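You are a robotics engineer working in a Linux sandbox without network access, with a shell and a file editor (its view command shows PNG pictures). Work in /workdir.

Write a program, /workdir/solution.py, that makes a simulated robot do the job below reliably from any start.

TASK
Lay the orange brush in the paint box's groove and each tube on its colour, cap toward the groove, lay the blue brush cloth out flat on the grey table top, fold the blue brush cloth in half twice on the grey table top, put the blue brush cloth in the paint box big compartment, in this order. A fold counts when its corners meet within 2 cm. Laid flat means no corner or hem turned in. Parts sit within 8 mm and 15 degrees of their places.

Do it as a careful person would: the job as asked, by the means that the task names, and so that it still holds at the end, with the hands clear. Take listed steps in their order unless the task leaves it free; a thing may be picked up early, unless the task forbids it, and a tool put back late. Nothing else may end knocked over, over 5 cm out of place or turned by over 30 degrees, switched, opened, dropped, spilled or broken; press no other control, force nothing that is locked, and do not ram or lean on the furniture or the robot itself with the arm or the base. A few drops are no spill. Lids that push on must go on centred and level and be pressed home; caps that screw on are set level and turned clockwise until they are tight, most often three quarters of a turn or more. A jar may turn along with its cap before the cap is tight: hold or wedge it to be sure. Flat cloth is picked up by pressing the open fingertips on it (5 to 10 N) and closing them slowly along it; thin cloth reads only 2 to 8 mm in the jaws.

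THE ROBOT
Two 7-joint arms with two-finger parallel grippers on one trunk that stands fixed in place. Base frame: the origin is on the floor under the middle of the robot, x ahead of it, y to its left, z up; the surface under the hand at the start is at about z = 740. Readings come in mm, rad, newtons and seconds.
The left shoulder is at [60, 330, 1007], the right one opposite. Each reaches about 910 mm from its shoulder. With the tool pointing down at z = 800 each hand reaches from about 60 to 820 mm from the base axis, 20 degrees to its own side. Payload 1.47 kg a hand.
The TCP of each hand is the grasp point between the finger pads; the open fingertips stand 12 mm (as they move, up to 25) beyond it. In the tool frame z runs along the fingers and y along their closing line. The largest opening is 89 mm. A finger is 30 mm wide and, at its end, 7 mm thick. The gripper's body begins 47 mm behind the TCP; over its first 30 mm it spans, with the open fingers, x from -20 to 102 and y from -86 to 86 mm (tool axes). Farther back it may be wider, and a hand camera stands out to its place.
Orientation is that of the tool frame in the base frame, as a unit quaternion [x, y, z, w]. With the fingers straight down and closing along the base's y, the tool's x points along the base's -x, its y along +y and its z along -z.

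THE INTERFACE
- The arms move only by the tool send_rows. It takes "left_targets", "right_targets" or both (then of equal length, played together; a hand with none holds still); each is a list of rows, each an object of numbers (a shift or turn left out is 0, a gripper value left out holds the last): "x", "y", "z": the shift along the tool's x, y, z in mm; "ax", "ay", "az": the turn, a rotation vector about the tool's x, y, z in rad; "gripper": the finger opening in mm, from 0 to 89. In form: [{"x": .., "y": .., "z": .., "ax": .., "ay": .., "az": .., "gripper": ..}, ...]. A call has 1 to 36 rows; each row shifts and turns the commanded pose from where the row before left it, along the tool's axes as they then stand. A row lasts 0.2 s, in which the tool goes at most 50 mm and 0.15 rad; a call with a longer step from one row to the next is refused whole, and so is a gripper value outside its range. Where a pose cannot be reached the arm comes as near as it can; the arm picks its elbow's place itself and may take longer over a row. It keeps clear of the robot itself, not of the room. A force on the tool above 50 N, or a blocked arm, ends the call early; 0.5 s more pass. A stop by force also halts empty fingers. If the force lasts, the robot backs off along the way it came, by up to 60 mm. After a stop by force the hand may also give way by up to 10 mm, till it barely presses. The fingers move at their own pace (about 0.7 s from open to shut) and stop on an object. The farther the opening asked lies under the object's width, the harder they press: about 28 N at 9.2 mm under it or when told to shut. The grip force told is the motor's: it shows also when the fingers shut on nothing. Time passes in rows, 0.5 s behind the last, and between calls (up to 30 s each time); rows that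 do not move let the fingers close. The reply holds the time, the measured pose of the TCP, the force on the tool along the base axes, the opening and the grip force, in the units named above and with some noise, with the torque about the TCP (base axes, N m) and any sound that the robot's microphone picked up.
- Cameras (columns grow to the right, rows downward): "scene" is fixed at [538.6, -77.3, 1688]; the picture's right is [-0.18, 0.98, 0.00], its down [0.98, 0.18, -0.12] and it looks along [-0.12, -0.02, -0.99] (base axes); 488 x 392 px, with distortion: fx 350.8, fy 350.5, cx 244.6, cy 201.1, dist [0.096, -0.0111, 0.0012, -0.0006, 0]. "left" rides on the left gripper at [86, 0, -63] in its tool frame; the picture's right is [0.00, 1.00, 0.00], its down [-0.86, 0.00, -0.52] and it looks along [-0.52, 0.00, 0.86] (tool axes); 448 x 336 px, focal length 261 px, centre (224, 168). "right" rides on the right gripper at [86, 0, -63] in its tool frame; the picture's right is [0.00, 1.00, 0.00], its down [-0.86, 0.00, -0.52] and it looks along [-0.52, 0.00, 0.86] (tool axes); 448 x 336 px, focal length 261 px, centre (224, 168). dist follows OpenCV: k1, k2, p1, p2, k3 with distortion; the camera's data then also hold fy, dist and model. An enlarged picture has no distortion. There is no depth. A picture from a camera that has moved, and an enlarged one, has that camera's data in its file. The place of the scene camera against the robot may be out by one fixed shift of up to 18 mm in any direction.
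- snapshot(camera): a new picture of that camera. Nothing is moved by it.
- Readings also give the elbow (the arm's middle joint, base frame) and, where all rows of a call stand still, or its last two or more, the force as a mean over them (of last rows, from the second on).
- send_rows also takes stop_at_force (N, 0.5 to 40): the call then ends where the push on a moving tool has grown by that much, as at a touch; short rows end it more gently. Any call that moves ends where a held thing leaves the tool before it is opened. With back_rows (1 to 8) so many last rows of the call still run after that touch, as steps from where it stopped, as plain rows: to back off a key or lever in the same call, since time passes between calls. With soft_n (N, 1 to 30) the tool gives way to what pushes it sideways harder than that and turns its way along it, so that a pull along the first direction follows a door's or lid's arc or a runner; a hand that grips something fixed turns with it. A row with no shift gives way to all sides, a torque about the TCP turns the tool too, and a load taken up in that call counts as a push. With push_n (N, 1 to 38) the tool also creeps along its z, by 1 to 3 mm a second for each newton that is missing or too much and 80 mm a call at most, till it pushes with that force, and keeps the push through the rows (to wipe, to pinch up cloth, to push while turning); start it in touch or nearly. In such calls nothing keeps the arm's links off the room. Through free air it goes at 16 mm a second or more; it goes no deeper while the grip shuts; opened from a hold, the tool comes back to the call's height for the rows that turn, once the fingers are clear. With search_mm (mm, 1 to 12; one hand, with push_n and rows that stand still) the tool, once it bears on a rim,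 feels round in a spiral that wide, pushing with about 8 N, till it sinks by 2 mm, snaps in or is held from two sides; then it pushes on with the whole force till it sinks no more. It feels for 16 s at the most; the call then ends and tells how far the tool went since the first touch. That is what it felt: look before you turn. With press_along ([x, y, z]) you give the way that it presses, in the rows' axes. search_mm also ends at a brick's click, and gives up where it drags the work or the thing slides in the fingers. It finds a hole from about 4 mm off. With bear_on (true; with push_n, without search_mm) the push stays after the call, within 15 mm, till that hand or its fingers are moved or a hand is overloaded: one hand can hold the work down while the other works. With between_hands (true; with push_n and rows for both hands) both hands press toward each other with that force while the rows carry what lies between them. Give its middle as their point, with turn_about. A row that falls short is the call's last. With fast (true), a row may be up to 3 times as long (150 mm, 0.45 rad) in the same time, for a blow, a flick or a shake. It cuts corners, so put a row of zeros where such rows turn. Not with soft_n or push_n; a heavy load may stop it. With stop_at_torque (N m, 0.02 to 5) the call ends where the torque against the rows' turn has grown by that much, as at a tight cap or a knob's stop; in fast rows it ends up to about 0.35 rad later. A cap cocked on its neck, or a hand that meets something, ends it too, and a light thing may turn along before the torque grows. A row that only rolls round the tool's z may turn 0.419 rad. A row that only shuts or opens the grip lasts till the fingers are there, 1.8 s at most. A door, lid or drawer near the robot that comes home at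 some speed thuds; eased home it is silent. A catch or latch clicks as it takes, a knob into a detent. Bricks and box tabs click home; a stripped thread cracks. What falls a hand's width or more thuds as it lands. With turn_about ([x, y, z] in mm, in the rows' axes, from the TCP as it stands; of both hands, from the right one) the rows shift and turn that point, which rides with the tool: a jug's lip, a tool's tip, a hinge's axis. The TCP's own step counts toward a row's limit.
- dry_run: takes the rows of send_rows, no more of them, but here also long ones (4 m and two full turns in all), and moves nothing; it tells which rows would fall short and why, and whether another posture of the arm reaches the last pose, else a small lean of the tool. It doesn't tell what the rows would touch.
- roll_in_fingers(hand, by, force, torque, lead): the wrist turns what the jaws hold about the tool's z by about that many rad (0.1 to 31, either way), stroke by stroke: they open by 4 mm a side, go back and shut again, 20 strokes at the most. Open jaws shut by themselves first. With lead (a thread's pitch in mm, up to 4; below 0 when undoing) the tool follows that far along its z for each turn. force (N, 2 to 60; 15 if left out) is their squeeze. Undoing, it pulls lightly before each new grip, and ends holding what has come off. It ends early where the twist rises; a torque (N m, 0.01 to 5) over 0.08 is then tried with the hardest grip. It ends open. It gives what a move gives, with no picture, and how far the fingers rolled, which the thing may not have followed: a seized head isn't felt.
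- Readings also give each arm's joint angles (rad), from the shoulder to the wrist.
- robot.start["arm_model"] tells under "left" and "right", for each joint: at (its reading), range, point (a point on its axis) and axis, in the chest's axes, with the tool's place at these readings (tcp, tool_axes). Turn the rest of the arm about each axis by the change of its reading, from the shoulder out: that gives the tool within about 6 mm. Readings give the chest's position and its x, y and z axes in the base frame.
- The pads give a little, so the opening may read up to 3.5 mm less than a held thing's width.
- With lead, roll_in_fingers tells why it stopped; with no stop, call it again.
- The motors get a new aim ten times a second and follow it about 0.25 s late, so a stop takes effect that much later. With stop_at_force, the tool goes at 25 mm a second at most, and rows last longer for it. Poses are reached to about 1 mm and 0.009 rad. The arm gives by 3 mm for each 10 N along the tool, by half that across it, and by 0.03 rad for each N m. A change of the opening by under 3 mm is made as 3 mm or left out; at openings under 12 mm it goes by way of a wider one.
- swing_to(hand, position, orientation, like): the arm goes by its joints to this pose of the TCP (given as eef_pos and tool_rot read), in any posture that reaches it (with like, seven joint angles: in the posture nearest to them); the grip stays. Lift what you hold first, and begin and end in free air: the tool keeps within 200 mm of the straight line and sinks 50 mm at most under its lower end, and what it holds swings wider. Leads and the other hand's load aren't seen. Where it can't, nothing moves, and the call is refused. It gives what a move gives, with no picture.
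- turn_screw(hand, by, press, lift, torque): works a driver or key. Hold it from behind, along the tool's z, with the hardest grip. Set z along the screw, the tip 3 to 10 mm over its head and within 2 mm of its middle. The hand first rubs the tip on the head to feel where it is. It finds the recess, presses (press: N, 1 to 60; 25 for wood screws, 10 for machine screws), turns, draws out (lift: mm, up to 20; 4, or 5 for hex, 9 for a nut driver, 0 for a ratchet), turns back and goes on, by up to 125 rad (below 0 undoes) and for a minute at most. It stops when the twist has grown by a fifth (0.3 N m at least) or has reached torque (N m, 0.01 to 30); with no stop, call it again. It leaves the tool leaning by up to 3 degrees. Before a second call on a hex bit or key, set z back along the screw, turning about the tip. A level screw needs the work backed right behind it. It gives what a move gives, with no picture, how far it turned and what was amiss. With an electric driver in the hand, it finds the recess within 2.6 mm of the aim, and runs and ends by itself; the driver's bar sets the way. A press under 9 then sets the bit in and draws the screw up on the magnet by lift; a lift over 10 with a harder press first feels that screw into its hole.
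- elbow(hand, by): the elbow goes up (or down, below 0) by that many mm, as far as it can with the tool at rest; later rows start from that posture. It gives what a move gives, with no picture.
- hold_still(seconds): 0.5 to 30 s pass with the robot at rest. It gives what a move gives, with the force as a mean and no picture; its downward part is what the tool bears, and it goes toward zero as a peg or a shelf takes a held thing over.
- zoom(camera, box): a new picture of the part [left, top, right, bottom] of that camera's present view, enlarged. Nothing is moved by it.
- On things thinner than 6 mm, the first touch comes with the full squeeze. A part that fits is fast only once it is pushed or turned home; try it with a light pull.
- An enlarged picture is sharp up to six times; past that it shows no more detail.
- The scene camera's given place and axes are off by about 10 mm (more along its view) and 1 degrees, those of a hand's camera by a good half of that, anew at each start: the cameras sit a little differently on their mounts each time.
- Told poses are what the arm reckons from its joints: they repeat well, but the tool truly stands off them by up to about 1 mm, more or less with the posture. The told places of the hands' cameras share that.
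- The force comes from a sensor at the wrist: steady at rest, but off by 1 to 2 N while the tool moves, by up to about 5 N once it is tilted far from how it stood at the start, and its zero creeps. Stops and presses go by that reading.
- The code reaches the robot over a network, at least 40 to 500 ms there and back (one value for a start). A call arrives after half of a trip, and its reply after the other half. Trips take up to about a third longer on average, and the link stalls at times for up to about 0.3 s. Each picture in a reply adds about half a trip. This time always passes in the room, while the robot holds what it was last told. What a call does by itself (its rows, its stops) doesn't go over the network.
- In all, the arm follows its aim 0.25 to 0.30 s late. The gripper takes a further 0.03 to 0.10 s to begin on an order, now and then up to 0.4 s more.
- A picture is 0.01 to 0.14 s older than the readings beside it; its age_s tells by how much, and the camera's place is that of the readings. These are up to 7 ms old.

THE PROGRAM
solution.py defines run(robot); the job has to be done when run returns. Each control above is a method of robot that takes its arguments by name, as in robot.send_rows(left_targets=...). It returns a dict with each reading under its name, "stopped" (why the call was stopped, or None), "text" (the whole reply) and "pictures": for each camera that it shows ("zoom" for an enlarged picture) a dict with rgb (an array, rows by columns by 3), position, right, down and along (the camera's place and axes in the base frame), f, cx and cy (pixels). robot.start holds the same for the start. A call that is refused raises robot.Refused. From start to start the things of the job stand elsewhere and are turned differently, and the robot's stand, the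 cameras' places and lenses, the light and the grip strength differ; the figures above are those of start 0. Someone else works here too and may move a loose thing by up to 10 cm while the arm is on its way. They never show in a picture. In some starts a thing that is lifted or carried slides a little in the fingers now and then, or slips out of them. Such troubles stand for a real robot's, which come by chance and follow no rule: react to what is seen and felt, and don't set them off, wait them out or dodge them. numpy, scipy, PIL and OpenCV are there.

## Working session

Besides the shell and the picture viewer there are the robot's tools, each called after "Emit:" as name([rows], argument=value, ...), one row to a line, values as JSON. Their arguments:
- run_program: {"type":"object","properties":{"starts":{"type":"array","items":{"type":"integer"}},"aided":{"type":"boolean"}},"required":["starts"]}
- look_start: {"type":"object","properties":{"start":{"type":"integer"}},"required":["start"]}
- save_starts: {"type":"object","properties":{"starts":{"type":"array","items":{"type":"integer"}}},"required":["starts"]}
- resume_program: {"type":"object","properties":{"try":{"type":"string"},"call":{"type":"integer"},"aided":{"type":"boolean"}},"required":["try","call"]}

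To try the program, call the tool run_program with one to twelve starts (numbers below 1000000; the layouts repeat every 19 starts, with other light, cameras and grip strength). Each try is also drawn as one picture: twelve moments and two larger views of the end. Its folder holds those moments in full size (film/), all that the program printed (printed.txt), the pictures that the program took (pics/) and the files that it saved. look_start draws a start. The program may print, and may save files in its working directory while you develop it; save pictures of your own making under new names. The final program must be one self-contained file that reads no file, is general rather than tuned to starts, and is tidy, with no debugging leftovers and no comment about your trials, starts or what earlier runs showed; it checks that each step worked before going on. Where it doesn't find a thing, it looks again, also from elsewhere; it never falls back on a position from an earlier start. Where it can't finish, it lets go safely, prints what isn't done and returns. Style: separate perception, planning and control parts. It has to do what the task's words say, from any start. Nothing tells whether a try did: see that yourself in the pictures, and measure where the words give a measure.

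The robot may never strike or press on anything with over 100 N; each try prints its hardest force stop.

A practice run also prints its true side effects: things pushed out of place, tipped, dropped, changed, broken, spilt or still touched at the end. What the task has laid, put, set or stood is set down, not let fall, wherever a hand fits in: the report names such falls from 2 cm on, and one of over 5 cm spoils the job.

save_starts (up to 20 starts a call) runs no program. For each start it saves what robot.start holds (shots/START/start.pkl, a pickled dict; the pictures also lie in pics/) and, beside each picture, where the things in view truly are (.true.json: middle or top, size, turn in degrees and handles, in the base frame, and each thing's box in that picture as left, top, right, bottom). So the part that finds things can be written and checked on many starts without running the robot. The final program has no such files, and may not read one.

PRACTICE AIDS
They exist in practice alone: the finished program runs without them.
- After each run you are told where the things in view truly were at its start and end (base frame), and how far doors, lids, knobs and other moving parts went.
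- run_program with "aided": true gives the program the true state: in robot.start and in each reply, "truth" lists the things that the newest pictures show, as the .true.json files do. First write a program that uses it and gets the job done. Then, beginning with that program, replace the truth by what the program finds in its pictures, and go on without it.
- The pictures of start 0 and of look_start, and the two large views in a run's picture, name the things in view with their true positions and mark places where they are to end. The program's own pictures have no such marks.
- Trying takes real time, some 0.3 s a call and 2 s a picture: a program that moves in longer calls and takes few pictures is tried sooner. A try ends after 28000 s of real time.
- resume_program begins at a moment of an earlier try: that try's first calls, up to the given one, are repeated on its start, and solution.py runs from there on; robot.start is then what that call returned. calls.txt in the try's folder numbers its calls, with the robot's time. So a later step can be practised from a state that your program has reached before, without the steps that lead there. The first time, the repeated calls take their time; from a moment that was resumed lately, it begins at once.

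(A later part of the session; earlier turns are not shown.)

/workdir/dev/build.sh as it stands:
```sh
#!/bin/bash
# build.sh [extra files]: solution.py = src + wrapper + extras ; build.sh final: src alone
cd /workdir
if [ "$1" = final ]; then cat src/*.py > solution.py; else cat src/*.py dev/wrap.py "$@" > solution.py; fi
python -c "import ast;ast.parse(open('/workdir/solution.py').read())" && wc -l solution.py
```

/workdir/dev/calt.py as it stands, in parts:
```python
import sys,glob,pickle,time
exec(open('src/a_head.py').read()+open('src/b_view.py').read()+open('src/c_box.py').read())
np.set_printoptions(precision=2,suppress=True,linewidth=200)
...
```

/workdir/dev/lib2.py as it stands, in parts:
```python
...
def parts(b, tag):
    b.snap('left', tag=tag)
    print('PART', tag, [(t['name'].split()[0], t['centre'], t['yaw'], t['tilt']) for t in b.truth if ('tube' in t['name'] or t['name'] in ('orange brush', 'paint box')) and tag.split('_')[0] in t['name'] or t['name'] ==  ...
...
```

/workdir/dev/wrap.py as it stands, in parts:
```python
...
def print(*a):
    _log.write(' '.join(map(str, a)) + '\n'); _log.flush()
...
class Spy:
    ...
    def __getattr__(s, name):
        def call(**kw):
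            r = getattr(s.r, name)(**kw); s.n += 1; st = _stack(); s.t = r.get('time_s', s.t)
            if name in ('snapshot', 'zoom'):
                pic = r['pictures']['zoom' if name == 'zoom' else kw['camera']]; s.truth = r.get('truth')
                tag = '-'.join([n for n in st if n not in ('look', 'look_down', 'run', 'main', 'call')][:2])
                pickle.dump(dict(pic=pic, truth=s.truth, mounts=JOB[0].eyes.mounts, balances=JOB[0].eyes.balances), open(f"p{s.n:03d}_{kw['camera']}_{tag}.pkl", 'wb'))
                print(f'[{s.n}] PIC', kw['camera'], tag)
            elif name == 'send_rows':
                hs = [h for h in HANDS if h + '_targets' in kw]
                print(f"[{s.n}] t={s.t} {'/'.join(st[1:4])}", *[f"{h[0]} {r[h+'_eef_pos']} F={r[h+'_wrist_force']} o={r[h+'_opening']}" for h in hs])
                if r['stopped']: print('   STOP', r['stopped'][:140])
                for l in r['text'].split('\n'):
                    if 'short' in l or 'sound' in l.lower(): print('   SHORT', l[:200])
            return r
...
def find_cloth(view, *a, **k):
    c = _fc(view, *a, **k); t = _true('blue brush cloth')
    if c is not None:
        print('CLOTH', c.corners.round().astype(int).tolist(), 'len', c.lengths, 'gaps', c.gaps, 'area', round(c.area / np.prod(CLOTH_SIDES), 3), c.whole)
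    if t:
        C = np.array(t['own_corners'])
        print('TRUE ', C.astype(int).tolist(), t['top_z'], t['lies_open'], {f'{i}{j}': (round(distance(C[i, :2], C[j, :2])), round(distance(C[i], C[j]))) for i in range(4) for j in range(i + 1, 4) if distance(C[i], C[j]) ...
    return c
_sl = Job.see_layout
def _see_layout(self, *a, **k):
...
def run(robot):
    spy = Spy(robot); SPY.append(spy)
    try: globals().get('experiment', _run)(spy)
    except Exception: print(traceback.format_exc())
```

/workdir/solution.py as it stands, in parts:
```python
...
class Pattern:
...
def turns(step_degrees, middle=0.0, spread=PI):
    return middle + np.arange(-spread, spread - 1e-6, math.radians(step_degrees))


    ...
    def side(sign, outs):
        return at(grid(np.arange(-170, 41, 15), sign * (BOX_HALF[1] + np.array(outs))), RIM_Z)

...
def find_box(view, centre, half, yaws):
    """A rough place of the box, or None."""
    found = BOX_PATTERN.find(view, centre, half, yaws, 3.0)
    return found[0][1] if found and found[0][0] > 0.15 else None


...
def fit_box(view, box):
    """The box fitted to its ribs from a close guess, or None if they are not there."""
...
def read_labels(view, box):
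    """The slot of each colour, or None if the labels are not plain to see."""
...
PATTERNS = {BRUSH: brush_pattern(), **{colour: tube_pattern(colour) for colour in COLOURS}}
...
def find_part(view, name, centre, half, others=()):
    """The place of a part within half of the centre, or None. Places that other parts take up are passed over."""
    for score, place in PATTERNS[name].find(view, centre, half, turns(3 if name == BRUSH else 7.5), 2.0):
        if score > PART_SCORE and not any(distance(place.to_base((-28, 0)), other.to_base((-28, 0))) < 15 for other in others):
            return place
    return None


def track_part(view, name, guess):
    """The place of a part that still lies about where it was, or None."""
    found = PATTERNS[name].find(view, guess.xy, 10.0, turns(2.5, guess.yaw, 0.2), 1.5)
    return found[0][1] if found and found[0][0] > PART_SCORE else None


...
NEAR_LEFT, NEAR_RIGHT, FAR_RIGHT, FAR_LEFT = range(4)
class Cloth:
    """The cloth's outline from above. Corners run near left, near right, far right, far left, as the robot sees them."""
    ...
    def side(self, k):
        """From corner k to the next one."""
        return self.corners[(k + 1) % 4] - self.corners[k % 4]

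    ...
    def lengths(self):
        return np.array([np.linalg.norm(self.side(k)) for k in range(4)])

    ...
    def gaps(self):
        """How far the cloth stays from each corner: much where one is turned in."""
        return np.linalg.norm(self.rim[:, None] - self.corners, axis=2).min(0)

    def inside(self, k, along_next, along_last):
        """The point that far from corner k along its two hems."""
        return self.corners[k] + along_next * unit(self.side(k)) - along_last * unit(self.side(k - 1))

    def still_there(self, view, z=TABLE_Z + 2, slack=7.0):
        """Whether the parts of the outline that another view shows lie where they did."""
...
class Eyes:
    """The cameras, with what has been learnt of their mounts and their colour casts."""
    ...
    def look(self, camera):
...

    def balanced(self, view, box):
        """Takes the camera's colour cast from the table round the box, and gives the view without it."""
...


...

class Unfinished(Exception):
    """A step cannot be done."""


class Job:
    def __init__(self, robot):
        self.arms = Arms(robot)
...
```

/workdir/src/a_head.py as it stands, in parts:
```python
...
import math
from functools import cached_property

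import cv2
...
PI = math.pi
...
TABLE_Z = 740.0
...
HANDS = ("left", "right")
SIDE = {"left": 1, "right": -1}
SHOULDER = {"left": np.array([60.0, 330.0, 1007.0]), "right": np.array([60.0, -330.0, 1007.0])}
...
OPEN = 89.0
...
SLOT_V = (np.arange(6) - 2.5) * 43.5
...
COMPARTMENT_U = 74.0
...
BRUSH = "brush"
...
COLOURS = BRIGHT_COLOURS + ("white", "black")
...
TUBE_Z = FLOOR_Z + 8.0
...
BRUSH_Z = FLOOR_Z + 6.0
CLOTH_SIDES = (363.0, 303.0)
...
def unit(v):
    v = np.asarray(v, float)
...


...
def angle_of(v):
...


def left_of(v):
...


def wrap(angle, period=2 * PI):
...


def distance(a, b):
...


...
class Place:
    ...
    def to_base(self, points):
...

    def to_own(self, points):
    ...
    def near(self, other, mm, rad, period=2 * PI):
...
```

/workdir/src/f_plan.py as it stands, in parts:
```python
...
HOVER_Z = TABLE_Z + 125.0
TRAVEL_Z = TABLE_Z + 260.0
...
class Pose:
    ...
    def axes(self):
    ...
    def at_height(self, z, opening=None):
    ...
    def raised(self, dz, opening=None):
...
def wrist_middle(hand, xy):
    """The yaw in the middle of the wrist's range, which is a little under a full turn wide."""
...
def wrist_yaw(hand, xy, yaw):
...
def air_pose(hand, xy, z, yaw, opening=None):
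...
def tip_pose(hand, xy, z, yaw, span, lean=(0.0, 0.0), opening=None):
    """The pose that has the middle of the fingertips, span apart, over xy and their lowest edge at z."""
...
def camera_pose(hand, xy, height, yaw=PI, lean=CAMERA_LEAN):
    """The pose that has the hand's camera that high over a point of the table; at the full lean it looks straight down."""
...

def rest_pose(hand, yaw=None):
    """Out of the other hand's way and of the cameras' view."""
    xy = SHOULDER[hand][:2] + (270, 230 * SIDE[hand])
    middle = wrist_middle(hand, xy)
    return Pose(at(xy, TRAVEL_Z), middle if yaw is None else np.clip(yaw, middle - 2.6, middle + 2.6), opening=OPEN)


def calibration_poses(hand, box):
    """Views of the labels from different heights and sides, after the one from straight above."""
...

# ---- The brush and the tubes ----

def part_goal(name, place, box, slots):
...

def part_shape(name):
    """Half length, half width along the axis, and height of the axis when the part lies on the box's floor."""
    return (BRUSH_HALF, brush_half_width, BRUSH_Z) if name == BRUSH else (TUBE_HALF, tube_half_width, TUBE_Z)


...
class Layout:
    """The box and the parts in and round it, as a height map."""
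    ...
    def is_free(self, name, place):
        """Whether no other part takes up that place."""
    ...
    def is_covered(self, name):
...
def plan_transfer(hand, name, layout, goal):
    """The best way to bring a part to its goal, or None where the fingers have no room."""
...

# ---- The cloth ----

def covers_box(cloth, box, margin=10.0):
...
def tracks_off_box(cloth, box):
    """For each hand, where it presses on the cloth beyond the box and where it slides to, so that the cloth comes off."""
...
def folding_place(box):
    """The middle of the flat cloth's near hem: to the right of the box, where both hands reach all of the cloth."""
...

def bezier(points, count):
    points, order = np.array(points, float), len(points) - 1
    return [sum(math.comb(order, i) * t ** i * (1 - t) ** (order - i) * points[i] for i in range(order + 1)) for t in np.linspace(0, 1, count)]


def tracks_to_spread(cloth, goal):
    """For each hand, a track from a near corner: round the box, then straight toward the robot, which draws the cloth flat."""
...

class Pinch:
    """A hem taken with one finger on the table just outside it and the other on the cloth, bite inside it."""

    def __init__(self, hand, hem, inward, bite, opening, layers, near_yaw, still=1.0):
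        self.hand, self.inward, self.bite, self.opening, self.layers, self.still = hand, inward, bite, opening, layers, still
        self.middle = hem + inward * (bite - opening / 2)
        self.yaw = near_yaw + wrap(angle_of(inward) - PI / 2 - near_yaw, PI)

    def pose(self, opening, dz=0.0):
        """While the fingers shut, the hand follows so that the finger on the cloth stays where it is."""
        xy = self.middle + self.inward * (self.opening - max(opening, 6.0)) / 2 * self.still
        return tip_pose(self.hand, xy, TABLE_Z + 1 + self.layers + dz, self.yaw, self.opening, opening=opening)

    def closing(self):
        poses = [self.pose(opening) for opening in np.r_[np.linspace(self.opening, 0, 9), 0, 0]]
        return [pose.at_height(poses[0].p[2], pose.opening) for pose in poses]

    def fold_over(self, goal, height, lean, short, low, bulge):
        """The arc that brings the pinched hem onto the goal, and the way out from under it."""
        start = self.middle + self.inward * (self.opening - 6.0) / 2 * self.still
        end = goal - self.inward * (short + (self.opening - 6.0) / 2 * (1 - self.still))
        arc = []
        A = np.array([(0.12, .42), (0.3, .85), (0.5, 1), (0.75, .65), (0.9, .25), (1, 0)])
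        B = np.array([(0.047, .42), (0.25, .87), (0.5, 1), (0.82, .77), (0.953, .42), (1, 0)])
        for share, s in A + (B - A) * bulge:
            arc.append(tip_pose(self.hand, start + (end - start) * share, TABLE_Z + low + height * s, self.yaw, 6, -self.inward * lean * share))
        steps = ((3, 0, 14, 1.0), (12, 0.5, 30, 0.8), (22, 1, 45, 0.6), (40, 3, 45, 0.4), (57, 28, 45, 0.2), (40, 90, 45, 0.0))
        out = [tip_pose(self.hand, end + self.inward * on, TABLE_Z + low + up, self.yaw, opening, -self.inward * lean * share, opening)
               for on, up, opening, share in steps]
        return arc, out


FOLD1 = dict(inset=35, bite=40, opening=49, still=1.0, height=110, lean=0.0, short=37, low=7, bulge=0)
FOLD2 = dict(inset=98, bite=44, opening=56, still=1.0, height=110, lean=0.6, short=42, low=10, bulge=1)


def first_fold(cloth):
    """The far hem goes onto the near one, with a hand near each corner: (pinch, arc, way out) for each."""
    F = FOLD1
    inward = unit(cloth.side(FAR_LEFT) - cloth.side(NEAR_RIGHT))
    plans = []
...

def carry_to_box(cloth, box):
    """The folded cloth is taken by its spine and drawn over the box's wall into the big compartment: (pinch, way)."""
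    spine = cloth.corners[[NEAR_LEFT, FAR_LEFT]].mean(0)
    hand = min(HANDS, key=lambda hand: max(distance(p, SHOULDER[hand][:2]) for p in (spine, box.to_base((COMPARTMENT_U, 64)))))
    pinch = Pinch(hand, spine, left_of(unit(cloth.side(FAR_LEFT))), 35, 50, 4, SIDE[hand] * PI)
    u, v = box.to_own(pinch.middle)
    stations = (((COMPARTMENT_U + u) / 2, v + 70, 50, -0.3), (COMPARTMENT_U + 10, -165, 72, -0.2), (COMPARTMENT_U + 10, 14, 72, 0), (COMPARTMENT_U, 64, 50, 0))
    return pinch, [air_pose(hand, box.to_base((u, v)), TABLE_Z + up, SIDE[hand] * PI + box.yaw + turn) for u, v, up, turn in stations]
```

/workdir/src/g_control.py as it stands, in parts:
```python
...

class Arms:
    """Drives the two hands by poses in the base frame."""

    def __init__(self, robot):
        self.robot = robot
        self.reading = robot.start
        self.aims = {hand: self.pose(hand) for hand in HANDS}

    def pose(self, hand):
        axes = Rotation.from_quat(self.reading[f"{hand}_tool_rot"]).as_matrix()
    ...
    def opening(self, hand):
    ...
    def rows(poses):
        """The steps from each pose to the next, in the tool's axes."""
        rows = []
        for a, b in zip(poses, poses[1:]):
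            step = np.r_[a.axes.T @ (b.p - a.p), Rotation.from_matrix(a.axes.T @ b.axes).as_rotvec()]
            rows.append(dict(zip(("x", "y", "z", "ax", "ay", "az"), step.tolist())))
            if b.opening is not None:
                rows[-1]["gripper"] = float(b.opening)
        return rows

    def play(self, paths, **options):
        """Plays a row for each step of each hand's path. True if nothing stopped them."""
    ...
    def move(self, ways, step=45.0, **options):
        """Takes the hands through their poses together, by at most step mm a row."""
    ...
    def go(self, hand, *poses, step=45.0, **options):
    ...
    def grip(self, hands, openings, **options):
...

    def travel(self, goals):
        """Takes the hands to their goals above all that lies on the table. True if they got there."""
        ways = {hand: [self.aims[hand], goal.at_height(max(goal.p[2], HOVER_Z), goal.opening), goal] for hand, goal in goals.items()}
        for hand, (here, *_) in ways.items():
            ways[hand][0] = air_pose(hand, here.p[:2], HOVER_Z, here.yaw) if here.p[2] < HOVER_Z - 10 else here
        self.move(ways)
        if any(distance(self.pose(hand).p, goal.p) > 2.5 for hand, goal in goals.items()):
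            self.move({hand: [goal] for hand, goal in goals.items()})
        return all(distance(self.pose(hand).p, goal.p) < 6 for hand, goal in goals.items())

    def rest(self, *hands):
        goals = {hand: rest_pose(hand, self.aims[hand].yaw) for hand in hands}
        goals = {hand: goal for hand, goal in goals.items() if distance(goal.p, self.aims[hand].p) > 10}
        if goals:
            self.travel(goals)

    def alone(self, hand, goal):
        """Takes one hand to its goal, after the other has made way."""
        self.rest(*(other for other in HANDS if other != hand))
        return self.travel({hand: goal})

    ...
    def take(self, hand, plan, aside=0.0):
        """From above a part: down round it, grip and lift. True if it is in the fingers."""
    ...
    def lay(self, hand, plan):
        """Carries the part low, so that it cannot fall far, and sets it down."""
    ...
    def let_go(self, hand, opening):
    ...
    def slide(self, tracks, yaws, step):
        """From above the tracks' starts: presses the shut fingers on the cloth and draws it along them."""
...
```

```bash
cd /workdir && cp -r src old_src_019 && python - <<'E'
s=open('src/a_head.py').read()
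s=s.replace('from functools import cached_property\n','from collections import Counter\nfrom functools import cached_property\nfrom typing import NamedTuple\n')
open('src/a_head.py','w').write(s)

s=open('src/f_plan.py').read()
a=s.index('class Pinch:')
s=s[:a]+'''class Pinch:
    """A hem taken with one finger on the table just outside it and the other on the cloth, bite inside it."""

    def __init__(self, hand, hem, inward, bite, opening, layers, near_yaw):
        self.hand, self.inward, self.opening, self.layers = hand, inward, opening, layers
        self.held = hem + inward * (bite - 3.0)
        self.yaw = near_yaw + wrap(angle_of(inward) - PI / 2 - near_yaw, PI)

    def pose(self, opening, dz=0.0):
        """While the fingers shut, the hand follows so that the finger on the cloth stays where it is."""
        xy = self.held - self.inward * (max(opening, 6.0) / 2 - 3.0)
        return tip_pose(self.hand, xy, TABLE_Z + 1 + self.layers + dz, self.yaw, self.opening, opening=opening)

    def closing(self):
        poses = [self.pose(opening) for opening in np.r_[np.linspace(self.opening, 0, 9), 0, 0]]
        return [pose.at_height(poses[0].p[2], pose.opening) for pose in poses]

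    def has_cloth(self, opening):
        """Each layer lies doubled in the jaws."""
        return opening > (1.2 if self.layers == 1 else 3.4)


class FoldStyle(NamedTuple):
    """The layers taken, how far from the corner and how deep; the arc's height, and its lean, lead and height at the end."""
    layers: int
    inset: float
    bite: float
    opening: float
    height: float
    lean: float
    lead: float
    low: float


FIRST_FOLD = FoldStyle(layers=1, inset=50, bite=40, opening=49, height=110, lean=0.0, lead=39, low=7)
SECOND_FOLD = FoldStyle(layers=2, inset=98, bite=44, opening=56, height=90, lean=0.6, lead=42, low=10)


class Fold:
    """One hand's part in a fold: the pinch, the arc that brings the hem onto the goal, and the way out from under it."""

    def __init__(self, hand, hem, goal, inward, near_yaw, style):
        self.pinch = Pinch(hand, hem, inward, style.bite, style.opening, style.layers, near_yaw)
        start, end = self.pinch.held, goal - inward * style.lead

        def pose(xy, up, span, lean, opening=None):
            return tip_pose(hand, xy, TABLE_Z + style.low + up, self.pinch.yaw, span, -inward * style.lean * lean, opening)

        arc = ((0.12, 0.42), (0.3, 0.85), (0.5, 1), (0.75, 0.65), (0.9, 0.25), (1, 0))
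        out = ((3, 0, 14, 1), (12, 0.5, 30, 0.8), (22, 1, 45, 0.6), (40, 3, 45, 0.4), (57, 28, 45, 0.2), (40, 90, 45, 0))
        self.arc = [pose(start + (end - start) * share, style.height * up, 6, share) for share, up in arc]
        self.out = [pose(end + inward * on, up, opening, lean, opening) for on, up, opening, lean in out]


def first_fold(cloth):
    """The far hem goes onto the near one, with a hand near each corner."""
    inward = unit(cloth.side(FAR_LEFT) - cloth.side(NEAR_RIGHT))
    folds = {}
    for hand, yaw in (("left", 1.5 * PI), ("right", -0.5 * PI)):
        offset = SIDE[hand] * (cloth.lengths[FAR_RIGHT] / 2 - FIRST_FOLD.inset)
        hem = cloth.corners[[FAR_LEFT, FAR_RIGHT]].mean(0) + offset * unit(cloth.side(FAR_RIGHT))
        goal = cloth.corners[[NEAR_LEFT, NEAR_RIGHT]].mean(0) - offset * unit(cloth.side(NEAR_LEFT))
        folds[hand] = Fold(hand, hem, goal, inward, yaw, FIRST_FOLD)
    return folds


def second_fold(cloth):
    """Both layers of the left hem go onto the right one, taken in the middle by one hand."""
    inward = unit(cloth.side(NEAR_LEFT) - cloth.side(FAR_RIGHT))
    hem, goal = cloth.inside(NEAR_LEFT, 0, SECOND_FOLD.inset), cloth.inside(NEAR_RIGHT, SECOND_FOLD.inset, 0)
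    return {"right": Fold("right", hem, goal, inward, -PI, SECOND_FOLD)}


'''+s[s.index('def carry_to_box'):]
s=s.replace('u, v = box.to_own(pinch.middle)','u, v = box.to_own(pinch.held)')
s=s.replace('''def rest_pose(''','''def easy_posture(hand, pose):
    """Joint angles with the elbow over the line from the shoulder to the hand, far from the joints' ends."""
    azimuth = angle_of(pose.p[:2] - SHOULDER[hand][:2])
    return [-SIDE[hand] * azimuth, 0.3, 0.0, 1.6, 0.0, 1.4, SIDE[hand] * (pose.yaw - wrist_middle(hand, pose.p))]


def rest_pose(''')
s=s.replace('''def part_shape(name):''','''def sits_at(name, place, goal, mm, rad):
    return place.near(goal, mm, rad, PI if name == BRUSH else 2 * PI)


def part_shape(name):''')
s=s.replace('''# ---- The cloth ----
''','''def plan_nudge(name, place, goal):
    """For a part that lies in its own groove or slot but not far enough along: (fingertip track, its height), or None."""
    along, across = goal.to_own(place.xy)
    if abs(across) > 7 or abs(wrap(place.yaw - goal.yaw, PI if name == BRUSH else 2 * PI)) > 0.15:
        return None
    press, top = (0.0, BRUSH_Z + 6.5) if name == BRUSH else (16.0, TUBE_Z + 13.0)
    return [place.to_base((press, 0)), place.to_base((press, 0)) - along * goal.axes[0]], top


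# ---- The cloth ----
''',1)
s=s.replace('''def bezier(''','''def is_flat(cloth):
    """Whether the outline is the whole rectangle, with no corner or hem turned in."""
    sides = np.array(CLOTH_SIDES[::-1] * 2)
    return cloth.whole and abs(cloth.lengths - sides).max() < 13 and cloth.gaps.max() < 12 and cloth.area > 0.94 * np.prod(CLOTH_SIDES)


def bezier(''')
open('src/f_plan.py','w').write(s)

s=open('src/g_control.py').read()
s=s.replace('''class Arms:
''','''class Unfinished(Exception):
    """A step cannot be done."""


class Arms:
''')
a=s.index('    def travel(self'); b=s.index('    def rest(self')
s=s[:a]+'''    def is_at(self, hand, goal, mm):
        pose = self.pose(hand)
        return distance(pose.p, goal.p) < mm and abs(pose.axes - goal.axes).max() < 0.015 * mm

    def is_wound(self, hand):
        """Whether the shoulder has turned so far that it may run into its end."""
        return abs(self.reading[f"{hand}_joint angles"][0]) > 2.2

    def unwind(self, hand, goal):
        """Changes the arm's posture high over the table, and comes down to the goal."""
        here = self.aims[hand]
        self.go(hand, air_pose(hand, here.p[:2], max(here.p[2], TRAVEL_Z), here.yaw))
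        above = air_pose(hand, goal.p[:2], TRAVEL_Z, goal.yaw) if goal.p[2] < TRAVEL_Z else goal
        try:
            self.reading = self.robot.swing_to(hand=hand, position=above.p.tolist(), like=easy_posture(hand, above),
                                               orientation=Rotation.from_matrix(above.axes).as_quat().tolist())
        except self.robot.Refused:
            pass
        self.aims[hand] = self.pose(hand)
        self.go(hand, goal)

    def travel(self, goals):
        """Takes the hands to their goals above all that lies on the table. True if they got there."""
        ways = {hand: [self.aims[hand], goal.at_height(max(goal.p[2], HOVER_Z), goal.opening), goal] for hand, goal in goals.items()}
        for hand, (here, *_) in ways.items():
            ways[hand][0] = air_pose(hand, here.p[:2], HOVER_Z, here.yaw) if here.p[2] < HOVER_Z - 10 else here
        self.move(ways)
        if not all(self.is_at(hand, goal, 2.5) for hand, goal in goals.items()):
            self.move({hand: [goal] for hand, goal in goals.items()})
        for hand, goal in goals.items():
            if self.is_wound(hand) or not self.is_at(hand, goal, 6):
                self.unwind(hand, goal)
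        return all(self.is_at(hand, goal, 6) for hand, goal in goals.items())

    def hover(self, goals):
        """Takes the hands to where their work begins, after an idle one has made way."""
        self.rest(*(hand for hand in HANDS if hand not in goals))
        if not self.travel(goals):
            self.rest(*goals)
            if not self.travel(goals):
                raise Unfinished("the hands cannot get there")

'''+s[b:]
a=s.index('    def alone(self'); b=s.index('    # ---- The brush and the tubes')
s=s[:a]+'''    def clear(self):
        """Sets down what a hand still holds, and takes both hands away."""
        for hand in HANDS:
            if self.reading[f"{hand}_finger_force"] > 5 and self.opening(hand) > 1.2:
                self.go(hand, self.aims[hand].at_height(TABLE_Z + 30), step=5, stop_at_force=4)
                self.let_go(hand, min(self.opening(hand) + 12, OPEN))
        self.rest(*HANDS)

'''+s[b:]
a=s.index('    # ---- The cloth ----')
s=s[:a]+'''    def slide(self, tracks, yaws, step, top=TABLE_Z, force=5):
        """From above the tracks' starts: presses the shut fingers on what lies there and draws it along them."""
        def touching(hand, xy, dz):
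            return tip_pose(hand, xy, top + dz, yaws[hand], 0.0, opening=0.0)

        self.move({hand: [touching(hand, track[0], 35)] for hand, track in tracks.items()}, 25)
        self.move({hand: [touching(hand, track[0], 4)] for hand, track in tracks.items()}, 12)
        self.grip(tracks, [0] * 4, push_n=force)
        dz = {hand: self.aims[hand].p[2] - touching(hand, track[0], 0).p[2] for hand, track in tracks.items()}
        self.move({hand: [touching(hand, xy, dz[hand]) for xy in track[1:]] for hand, track in tracks.items()}, step, push_n=force)
        self.move({hand: [air_pose(hand, self.aims[hand].p[:2], HOVER_Z, yaws[hand])] for hand in tracks}, 30)

    # ---- The cloth ----

    def pinch(self, pinches, force):
        """From above the hems: presses on them, shuts slowly and lifts a little. True if every hand has its cloth."""
        self.move({hand: [pinch.pose(pinch.opening, 35)] for hand, pinch in pinches.items()}, 25)
        self.move({hand: [pinch.pose(pinch.opening, 4)] for hand, pinch in pinches.items()}, 12)
        self.grip(pinches, [None] * 5, push_n=force)
        self.play({hand: pinch.closing() for hand, pinch in pinches.items()}, push_n=force)
        self.move({hand: [self.aims[hand].raised(15)] for hand in pinches}, 8)
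        if all(pinch.has_cloth(self.opening(hand)) for hand, pinch in pinches.items()):
            return True
        self.move({hand: [pinch.pose(6, 8).at_height(self.aims[hand].p[2] - 8)] for hand, pinch in pinches.items()}, 8)
        self.move({hand: [pinch.pose(opening, up) for opening, up in ((20, 6), (35, 6), (pinch.opening, 8), (pinch.opening, 60))]
                   for hand, pinch in pinches.items()}, 12)
        return False

    def fold(self, folds):
        self.move({hand: fold.arc for hand, fold in folds.items()}, 16)
        self.move({hand: fold.out for hand, fold in folds.items()}, 12)

    def drag(self, hand, way):
        self.go(hand, *way, step=14)
        self.grip([hand], [10, 20, 30, 40])
        self.go(hand, self.aims[hand].at_height(HOVER_Z), step=20)
'''
open('src/g_control.py','w').write(s)
E
cat > src/h_job.py <<'E'


# ======================================================================================================================
# The job
# ======================================================================================================================

WORK_AREA = ((560.0, 0.0), 450.0)


class Job:
    def __init__(self, robot):
        self.arms = Arms(robot)
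        self.eyes = Eyes(robot)
        self.box = None
        self.slots = None
        self.parts = {}
        self.cloth = None

    # ---- Looking ----

    def look_down(self, hand, xy, height):
        self.arms.rest(*(other for other in HANDS if other != hand))
        self.arms.travel({hand: camera_pose(hand, np.clip(xy, (380, -550), (680, 550)), height)})
        return self.eyes.look(hand)

    def look_round(self):
        self.arms.rest(*HANDS)
        return self.eyes.look("scene")

    def search_box(self):
        """A rough place of the box, from the scene camera or else from a hand over one place after another."""
        view = self.look_round()
        box = find_box(view, *WORK_AREA, turns(4))
        if box:
            self.eyes.balanced(view, box)
        for hand, y in (("left", 150), ("left", 350), ("right", -50), ("right", -250)):
            box = box or find_box(self.look_down(hand, (400, y), 520), (450, y), 220, turns(4))
        if not box:
            raise Unfinished("the paint box is not to be seen")
        return box

    def approach_box(self, hand, guess):
        """A view of the box from straight above and its rough place in that view, or None."""
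        for offset, height in (((-40, 0), 430), ((-25, 20), 400), ((-55, -25), 480)):
            view = self.look_down(hand, guess.to_base(offset), height)
            box = find_box(view, guess.xy, 140, turns(2, guess.yaw, 0.3))
            if box and distance(box.xy, guess.xy) < 50:
                return self.eyes.balanced(view, box), box
            guess = box or guess
        return None

    def survey(self):
        """Finds the box, reads its labels, and learns from it how the hands' cameras sit on their mounts."""
        for _ in range(3):
            guess, views, guesses, slots = self.search_box(), [], [], None
            for hand in HANDS[::-1]:
                found = self.approach_box(hand, guess)
                if not found:
                    break
                view, guess = found
                slots = slots or read_labels(view, guess)
                views.append(view)
                for pose in calibration_poses(hand, guess):
                    self.arms.travel({hand: pose})
                    views.append(self.eyes.look(hand))
                guesses += [guess] * (len(views) - len(guesses))
            if found and slots:
                box, mounts, misfit = calibrate(views, guesses, slots)
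                if misfit < 1.6:
                    self.box, self.slots = box, slots
                    self.eyes.mounts.update(mounts)
                    return
        raise Unfinished("the paint box is not plain to see")

    def see_box(self, offset=(-25, 0), height=410):
        """Follows the box, wherever it may have been moved, and gives a view of it from straight above."""
        for attempt in range(4):
            view = self.look_down("left", self.box.to_base(offset), height + 25 * attempt)
            box = fit_box(view, self.box)
            if not box:
                rough = find_box(view, self.box.xy, 140, turns(2, self.box.yaw, 0.6))
                box = rough and fit_box(view, rough)
                self.box = box or rough or (self.search_box() if attempt else self.box)
            if box and distance(view.position[:2], box.to_base(offset)) < 60:
                self.box = box
                return view
        raise Unfinished("the paint box is not plain to see")

    def see_layout(self, on_top=None):
        """The box and the parts; one that is missing is looked for from two more places."""
        known, self.parts = self.parts, {}
        for offset, height in (((-25, 0), 410), ((20, 30), 460), ((-60, -30), 370)):
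            view = self.see_box(offset, height)
            for name in COLOURS + (BRUSH,):
                others = [place for other, place in self.parts.items() if BRUSH not in (name, other)]
                place = self.parts.get(name) or (name in known and track_part(view, name, known[name]))
                place = place or find_part(view, name, self.box.xy, 230, others)
                if place:
                    self.parts[name] = place
            if len(self.parts) == len(PATTERNS):
                break
        return Layout(self.box, self.parts, on_top)

    def see_cloth(self, hand, xy):
        """Finds the cloth from straight above: first at xy, then where some of it shows."""
        for attempt in range(3):
            view = self.look_down(hand, xy, 520 + 30 * attempt)
            cloth = find_cloth(view, xy, 400)
            if cloth and (cloth.whole or attempt):
                self.cloth = cloth
                return cloth
            cloth = cloth or find_cloth(self.look_round(), WORK_AREA[0], 700)
            xy = cloth.centre if cloth else xy + (0, -200)
        raise Unfinished("the cloth is not to be seen")

    def reach_cloth(self, hand, plan):
        """Brings the hands over the cloth by plan(cloth) -> (work, poses), and plans anew if it has been moved meanwhile."""
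        for attempt in range(4):
            cloth = self.cloth
            work, poses = plan(cloth)
            self.arms.hover(poses)
            if attempt and self.cloth_kept_still or all(cloth.still_there(self.eyes.look(hand)) for hand in poses):
                return work
            self.cloth_kept_still = abs(self.see_cloth(hand, cloth.centre).centre - cloth.centre).max() < 8
        raise Unfinished("the cloth does not keep still")

    # ---- The brush and the tubes ----

    def uncover(self):
        """Slides the cloth off the box, where it hides the brush."""
        self.see_cloth("left", self.box.to_base((200, -20)))
        for _ in range(3):
            if not covers_box(self.cloth, self.box):
                return
            self.slide_cloth("left", lambda cloth: tracks_off_box(cloth, self.box), {"left": PI, "right": 0.4 - PI}, 12)
            self.see_cloth("left", (680, 60))
        if covers_box(self.cloth, self.box):
            raise Unfinished("the cloth stays on the box")

    def goals(self):
        return {name: part_goal(name, place, self.box, self.slots) for name, place in self.parts.items()}

    def misplaced(self, mm, rad):
        """The parts that are not seen at their places: the brush first, then the tubes from the walls inward."""
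        goals = self.goals()
        order = [BRUSH] + sorted(COLOURS, key=lambda colour: -abs(SLOT_V[self.slots[colour]]))
        return [name for name in order if name not in goals or not sits_at(name, self.parts[name], goals[name], mm, rad)]

    def stow_part(self, name, layout, attempt):
        """One try at bringing a part to its place. False if there is no way to it now."""
        place, goal = self.parts[name], self.goals()[name]
        if layout.is_covered(name) or not layout.is_free(name, goal):
            return False
        nudge = plan_nudge(name, place, goal)
        if nudge:
            yaw = wrist_yaw("left", place.xy, wrist_middle("left", place.xy) + wrap(goal.yaw - wrist_middle("left", place.xy), PI))
            self.arms.hover({"left": air_pose("left", nudge[0][0], HOVER_Z, yaw, 0)})
            self.arms.slide({"left": nudge[0]}, {"left": yaw}, 3, nudge[1], 3)
            return True
        plan = plan_transfer("left", name, layout, goal)
        if not plan:
            return False
        self.arms.hover({"left": plan.take.at_height(HOVER_Z + 5, OPEN)})
        finer = confirm_part(self.eyes.look("left"), name, place)
        if finer:
            layout.parts[name] = finer
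            plan = plan_transfer("left", name, layout, goal) or plan
        if (finer or attempt % 2) and self.arms.take("left", plan, (0.0, 1.5, -1.5)[attempt % 3]):
            self.arms.lay("left", plan)
            self.parts[name] = goal
        return True

    def stow_parts(self):
        attempts, last = Counter(), None
        while True:
            layout = self.see_layout(last)
            todo = [name for name in self.misplaced(5.5, 0.17) if name in self.parts and attempts[name] < 6]
            last = next((name for name in todo if self.stow_part(name, layout, attempts[name])), None)
            if not last:
                break
            attempts[last] += 1
        self.check_parts()

    def check_parts(self):
        wrong = self.misplaced(8.0, math.radians(15))
        if wrong:
            raise Unfinished("not at its place: " + ", ".join(wrong))

    # ---- The cloth ----

    def slide_cloth(self, looking_hand, plan_tracks, yaws, step):
        def plan(cloth):
            tracks = plan_tracks(cloth)
            return tracks, {hand: air_pose(hand, tracks[hand][0], HOVER_Z, yaws[hand], OPEN) for hand in HANDS}

        self.arms.slide(self.reach_cloth(looking_hand, plan), yaws, step)

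    def lay_flat(self):
        goal = folding_place(self.box)
        self.see_cloth("left", self.cloth.centre)
        self.slide_cloth("left", lambda cloth: tracks_to_spread(cloth, goal), {"left": 1.5 * PI - 0.5, "right": -0.5 * PI}, 20)
        if not is_flat(self.see_cloth("right", goal + (180, 0))):
            print("NOTE not flat")

    def take_hems(self, plan_work):
        """Pinches the cloth by plan_work(cloth) -> {hand: work with a pinch}, harder at each new try."""
        def plan(cloth):
            work = plan_work(cloth)
            return work, {hand: w.pinch.pose(w.pinch.opening).at_height(HOVER_Z, OPEN) for hand, w in work.items()}

        for force in (7, 9, 10):
            work = self.reach_cloth("right", plan)
            if self.arms.pinch({hand: w.pinch for hand, w in work.items()}, force):
                return work
            self.see_cloth("right", self.cloth.centre)
        raise Unfinished("the fingers get no hold of the cloth")

    def fold(self, plan_folds):
        self.arms.fold(self.take_hems(plan_folds))
        self.see_cloth("right", self.cloth.corners[:2].mean(0) + (90, 0))

    def fold_twice(self):
        self.fold(first_fold)
        self.fold(second_fold)

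    def put_in_box(self):
        (hand, carry), = self.take_hems(lambda cloth: carry_to_box(cloth, self.box)).items()
        self.arms.drag(hand, carry.way)
        self.see_cloth("left", self.box.to_base((COMPARTMENT_U, 0)))
        self.see_layout()
        self.check_parts()


def run(robot):
    job = Job(robot)
    steps = [("finding the paint box", job.survey),
             ("drawing the cloth off the box", job.uncover),
             ("laying the brush and the tubes in their places", job.stow_parts),
             ("laying the cloth flat", job.lay_flat),
             ("folding the cloth twice", job.fold_twice),
             ("putting the cloth in the big compartment", job.put_in_box)]
    try:
        while steps:
            steps[0][1]()
            steps.pop(0)
        print("Done.")
    except (Unfinished, robot.Refused) as trouble:
        print(f"Stopped: {trouble}. Not done: {'; '.join(name for name, _ in steps)}.")
    job.arms.clear()
E
python - <<'E'
s=open('/workdir/src/f_plan.py').read()
a=s.index('def carry_to_box')
s=s[:a]+'''class Carry(NamedTuple):
    pinch: Pinch
    way: list


def carry_to_box(cloth, box):
    """The folded cloth is taken by its spine and drawn over the box's wall into the big compartment."""
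    spine = cloth.corners[[NEAR_LEFT, FAR_LEFT]].mean(0)
    hand = min(HANDS, key=lambda hand: max(distance(p, SHOULDER[hand][:2]) for p in (spine, box.to_base((COMPARTMENT_U, 64)))))
    pinch = Pinch(hand, spine, left_of(unit(cloth.side(FAR_LEFT))), 35, 50, 4, SIDE[hand] * PI)
    u, v = box.to_own(pinch.held)
    stations = (((COMPARTMENT_U + u) / 2, v + 90, 50, -0.3), (COMPARTMENT_U + 10, -165, 72, -0.2),
                (COMPARTMENT_U + 10, 14, 72, 0), (COMPARTMENT_U, 64, 50, 0))
    way = [air_pose(hand, box.to_base((u, v)), TABLE_Z + up, SIDE[hand] * PI + box.yaw + turn) for u, v, up, turn in stations]
    return {hand: Carry(pinch, way)}
'''
open('/workdir/src/f_plan.py','w').write(s)
s=open('/workdir/dev/wrap.py').read()
s=s.replace('''o={r[h+'_opening']}" for h in hs])''','''o={r[h+'_opening']} j={np.round(r[h+'_joint angles'][:3],1)}" for h in hs])''')
s=s.replace('''            return r
        return call''','''            else: print(f'[{s.n}] SWING', name, kw.get('hand'), st[1:5], r[kw['hand'] + '_joint angles'], r['stopped'])
            return r
        return call''')
s=s.replace("if n not in ('look', 'look_down', 'run', 'main', 'call')][:2]","if n not in ('look', 'look_down', 'look_round', 'run', 'main', 'call')][:3]")
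s=s.replace('''_sl = Job.see_layout''','''_cal = calibrate
def calibrate(*a):
    r = _cal(*a); print('CAL', r[0].xy, round(math.degrees(r[0].yaw), 2), round(r[2], 2)); return r
_hc = Pinch.has_cloth
def _has(self, o): print('PINCH', self.hand, self.layers, o); return _hc(self, o)
Pinch.has_cloth = _has
_st = Cloth.still_there
def _still(self, v, *a, **k):
    r = _st(self, v, *a, **k)
    if not r: print('NOTE not still there', v.camera)
    return r
Cloth.still_there = _still
_cp = confirm_part
def confirm_part(v, n, p):
    r = _cp(v, n, p)
    if r is None: print('NOTE unconfirmed', n)
    return r
_sl = Job.see_layout''')
s=s.replace('''    except Exception: print(traceback.format_exc())''','''    except Exception: print('CRASH', traceback.format_exc())
    print('END t', spy.t)''')
open('/workdir/dev/wrap.py','w').write(s)
E
dev/build.sh; python -m pyflakes solution.py 2>&1 | head
```

```text
1513 solution.py
python3.13: No module named pyflakes
```

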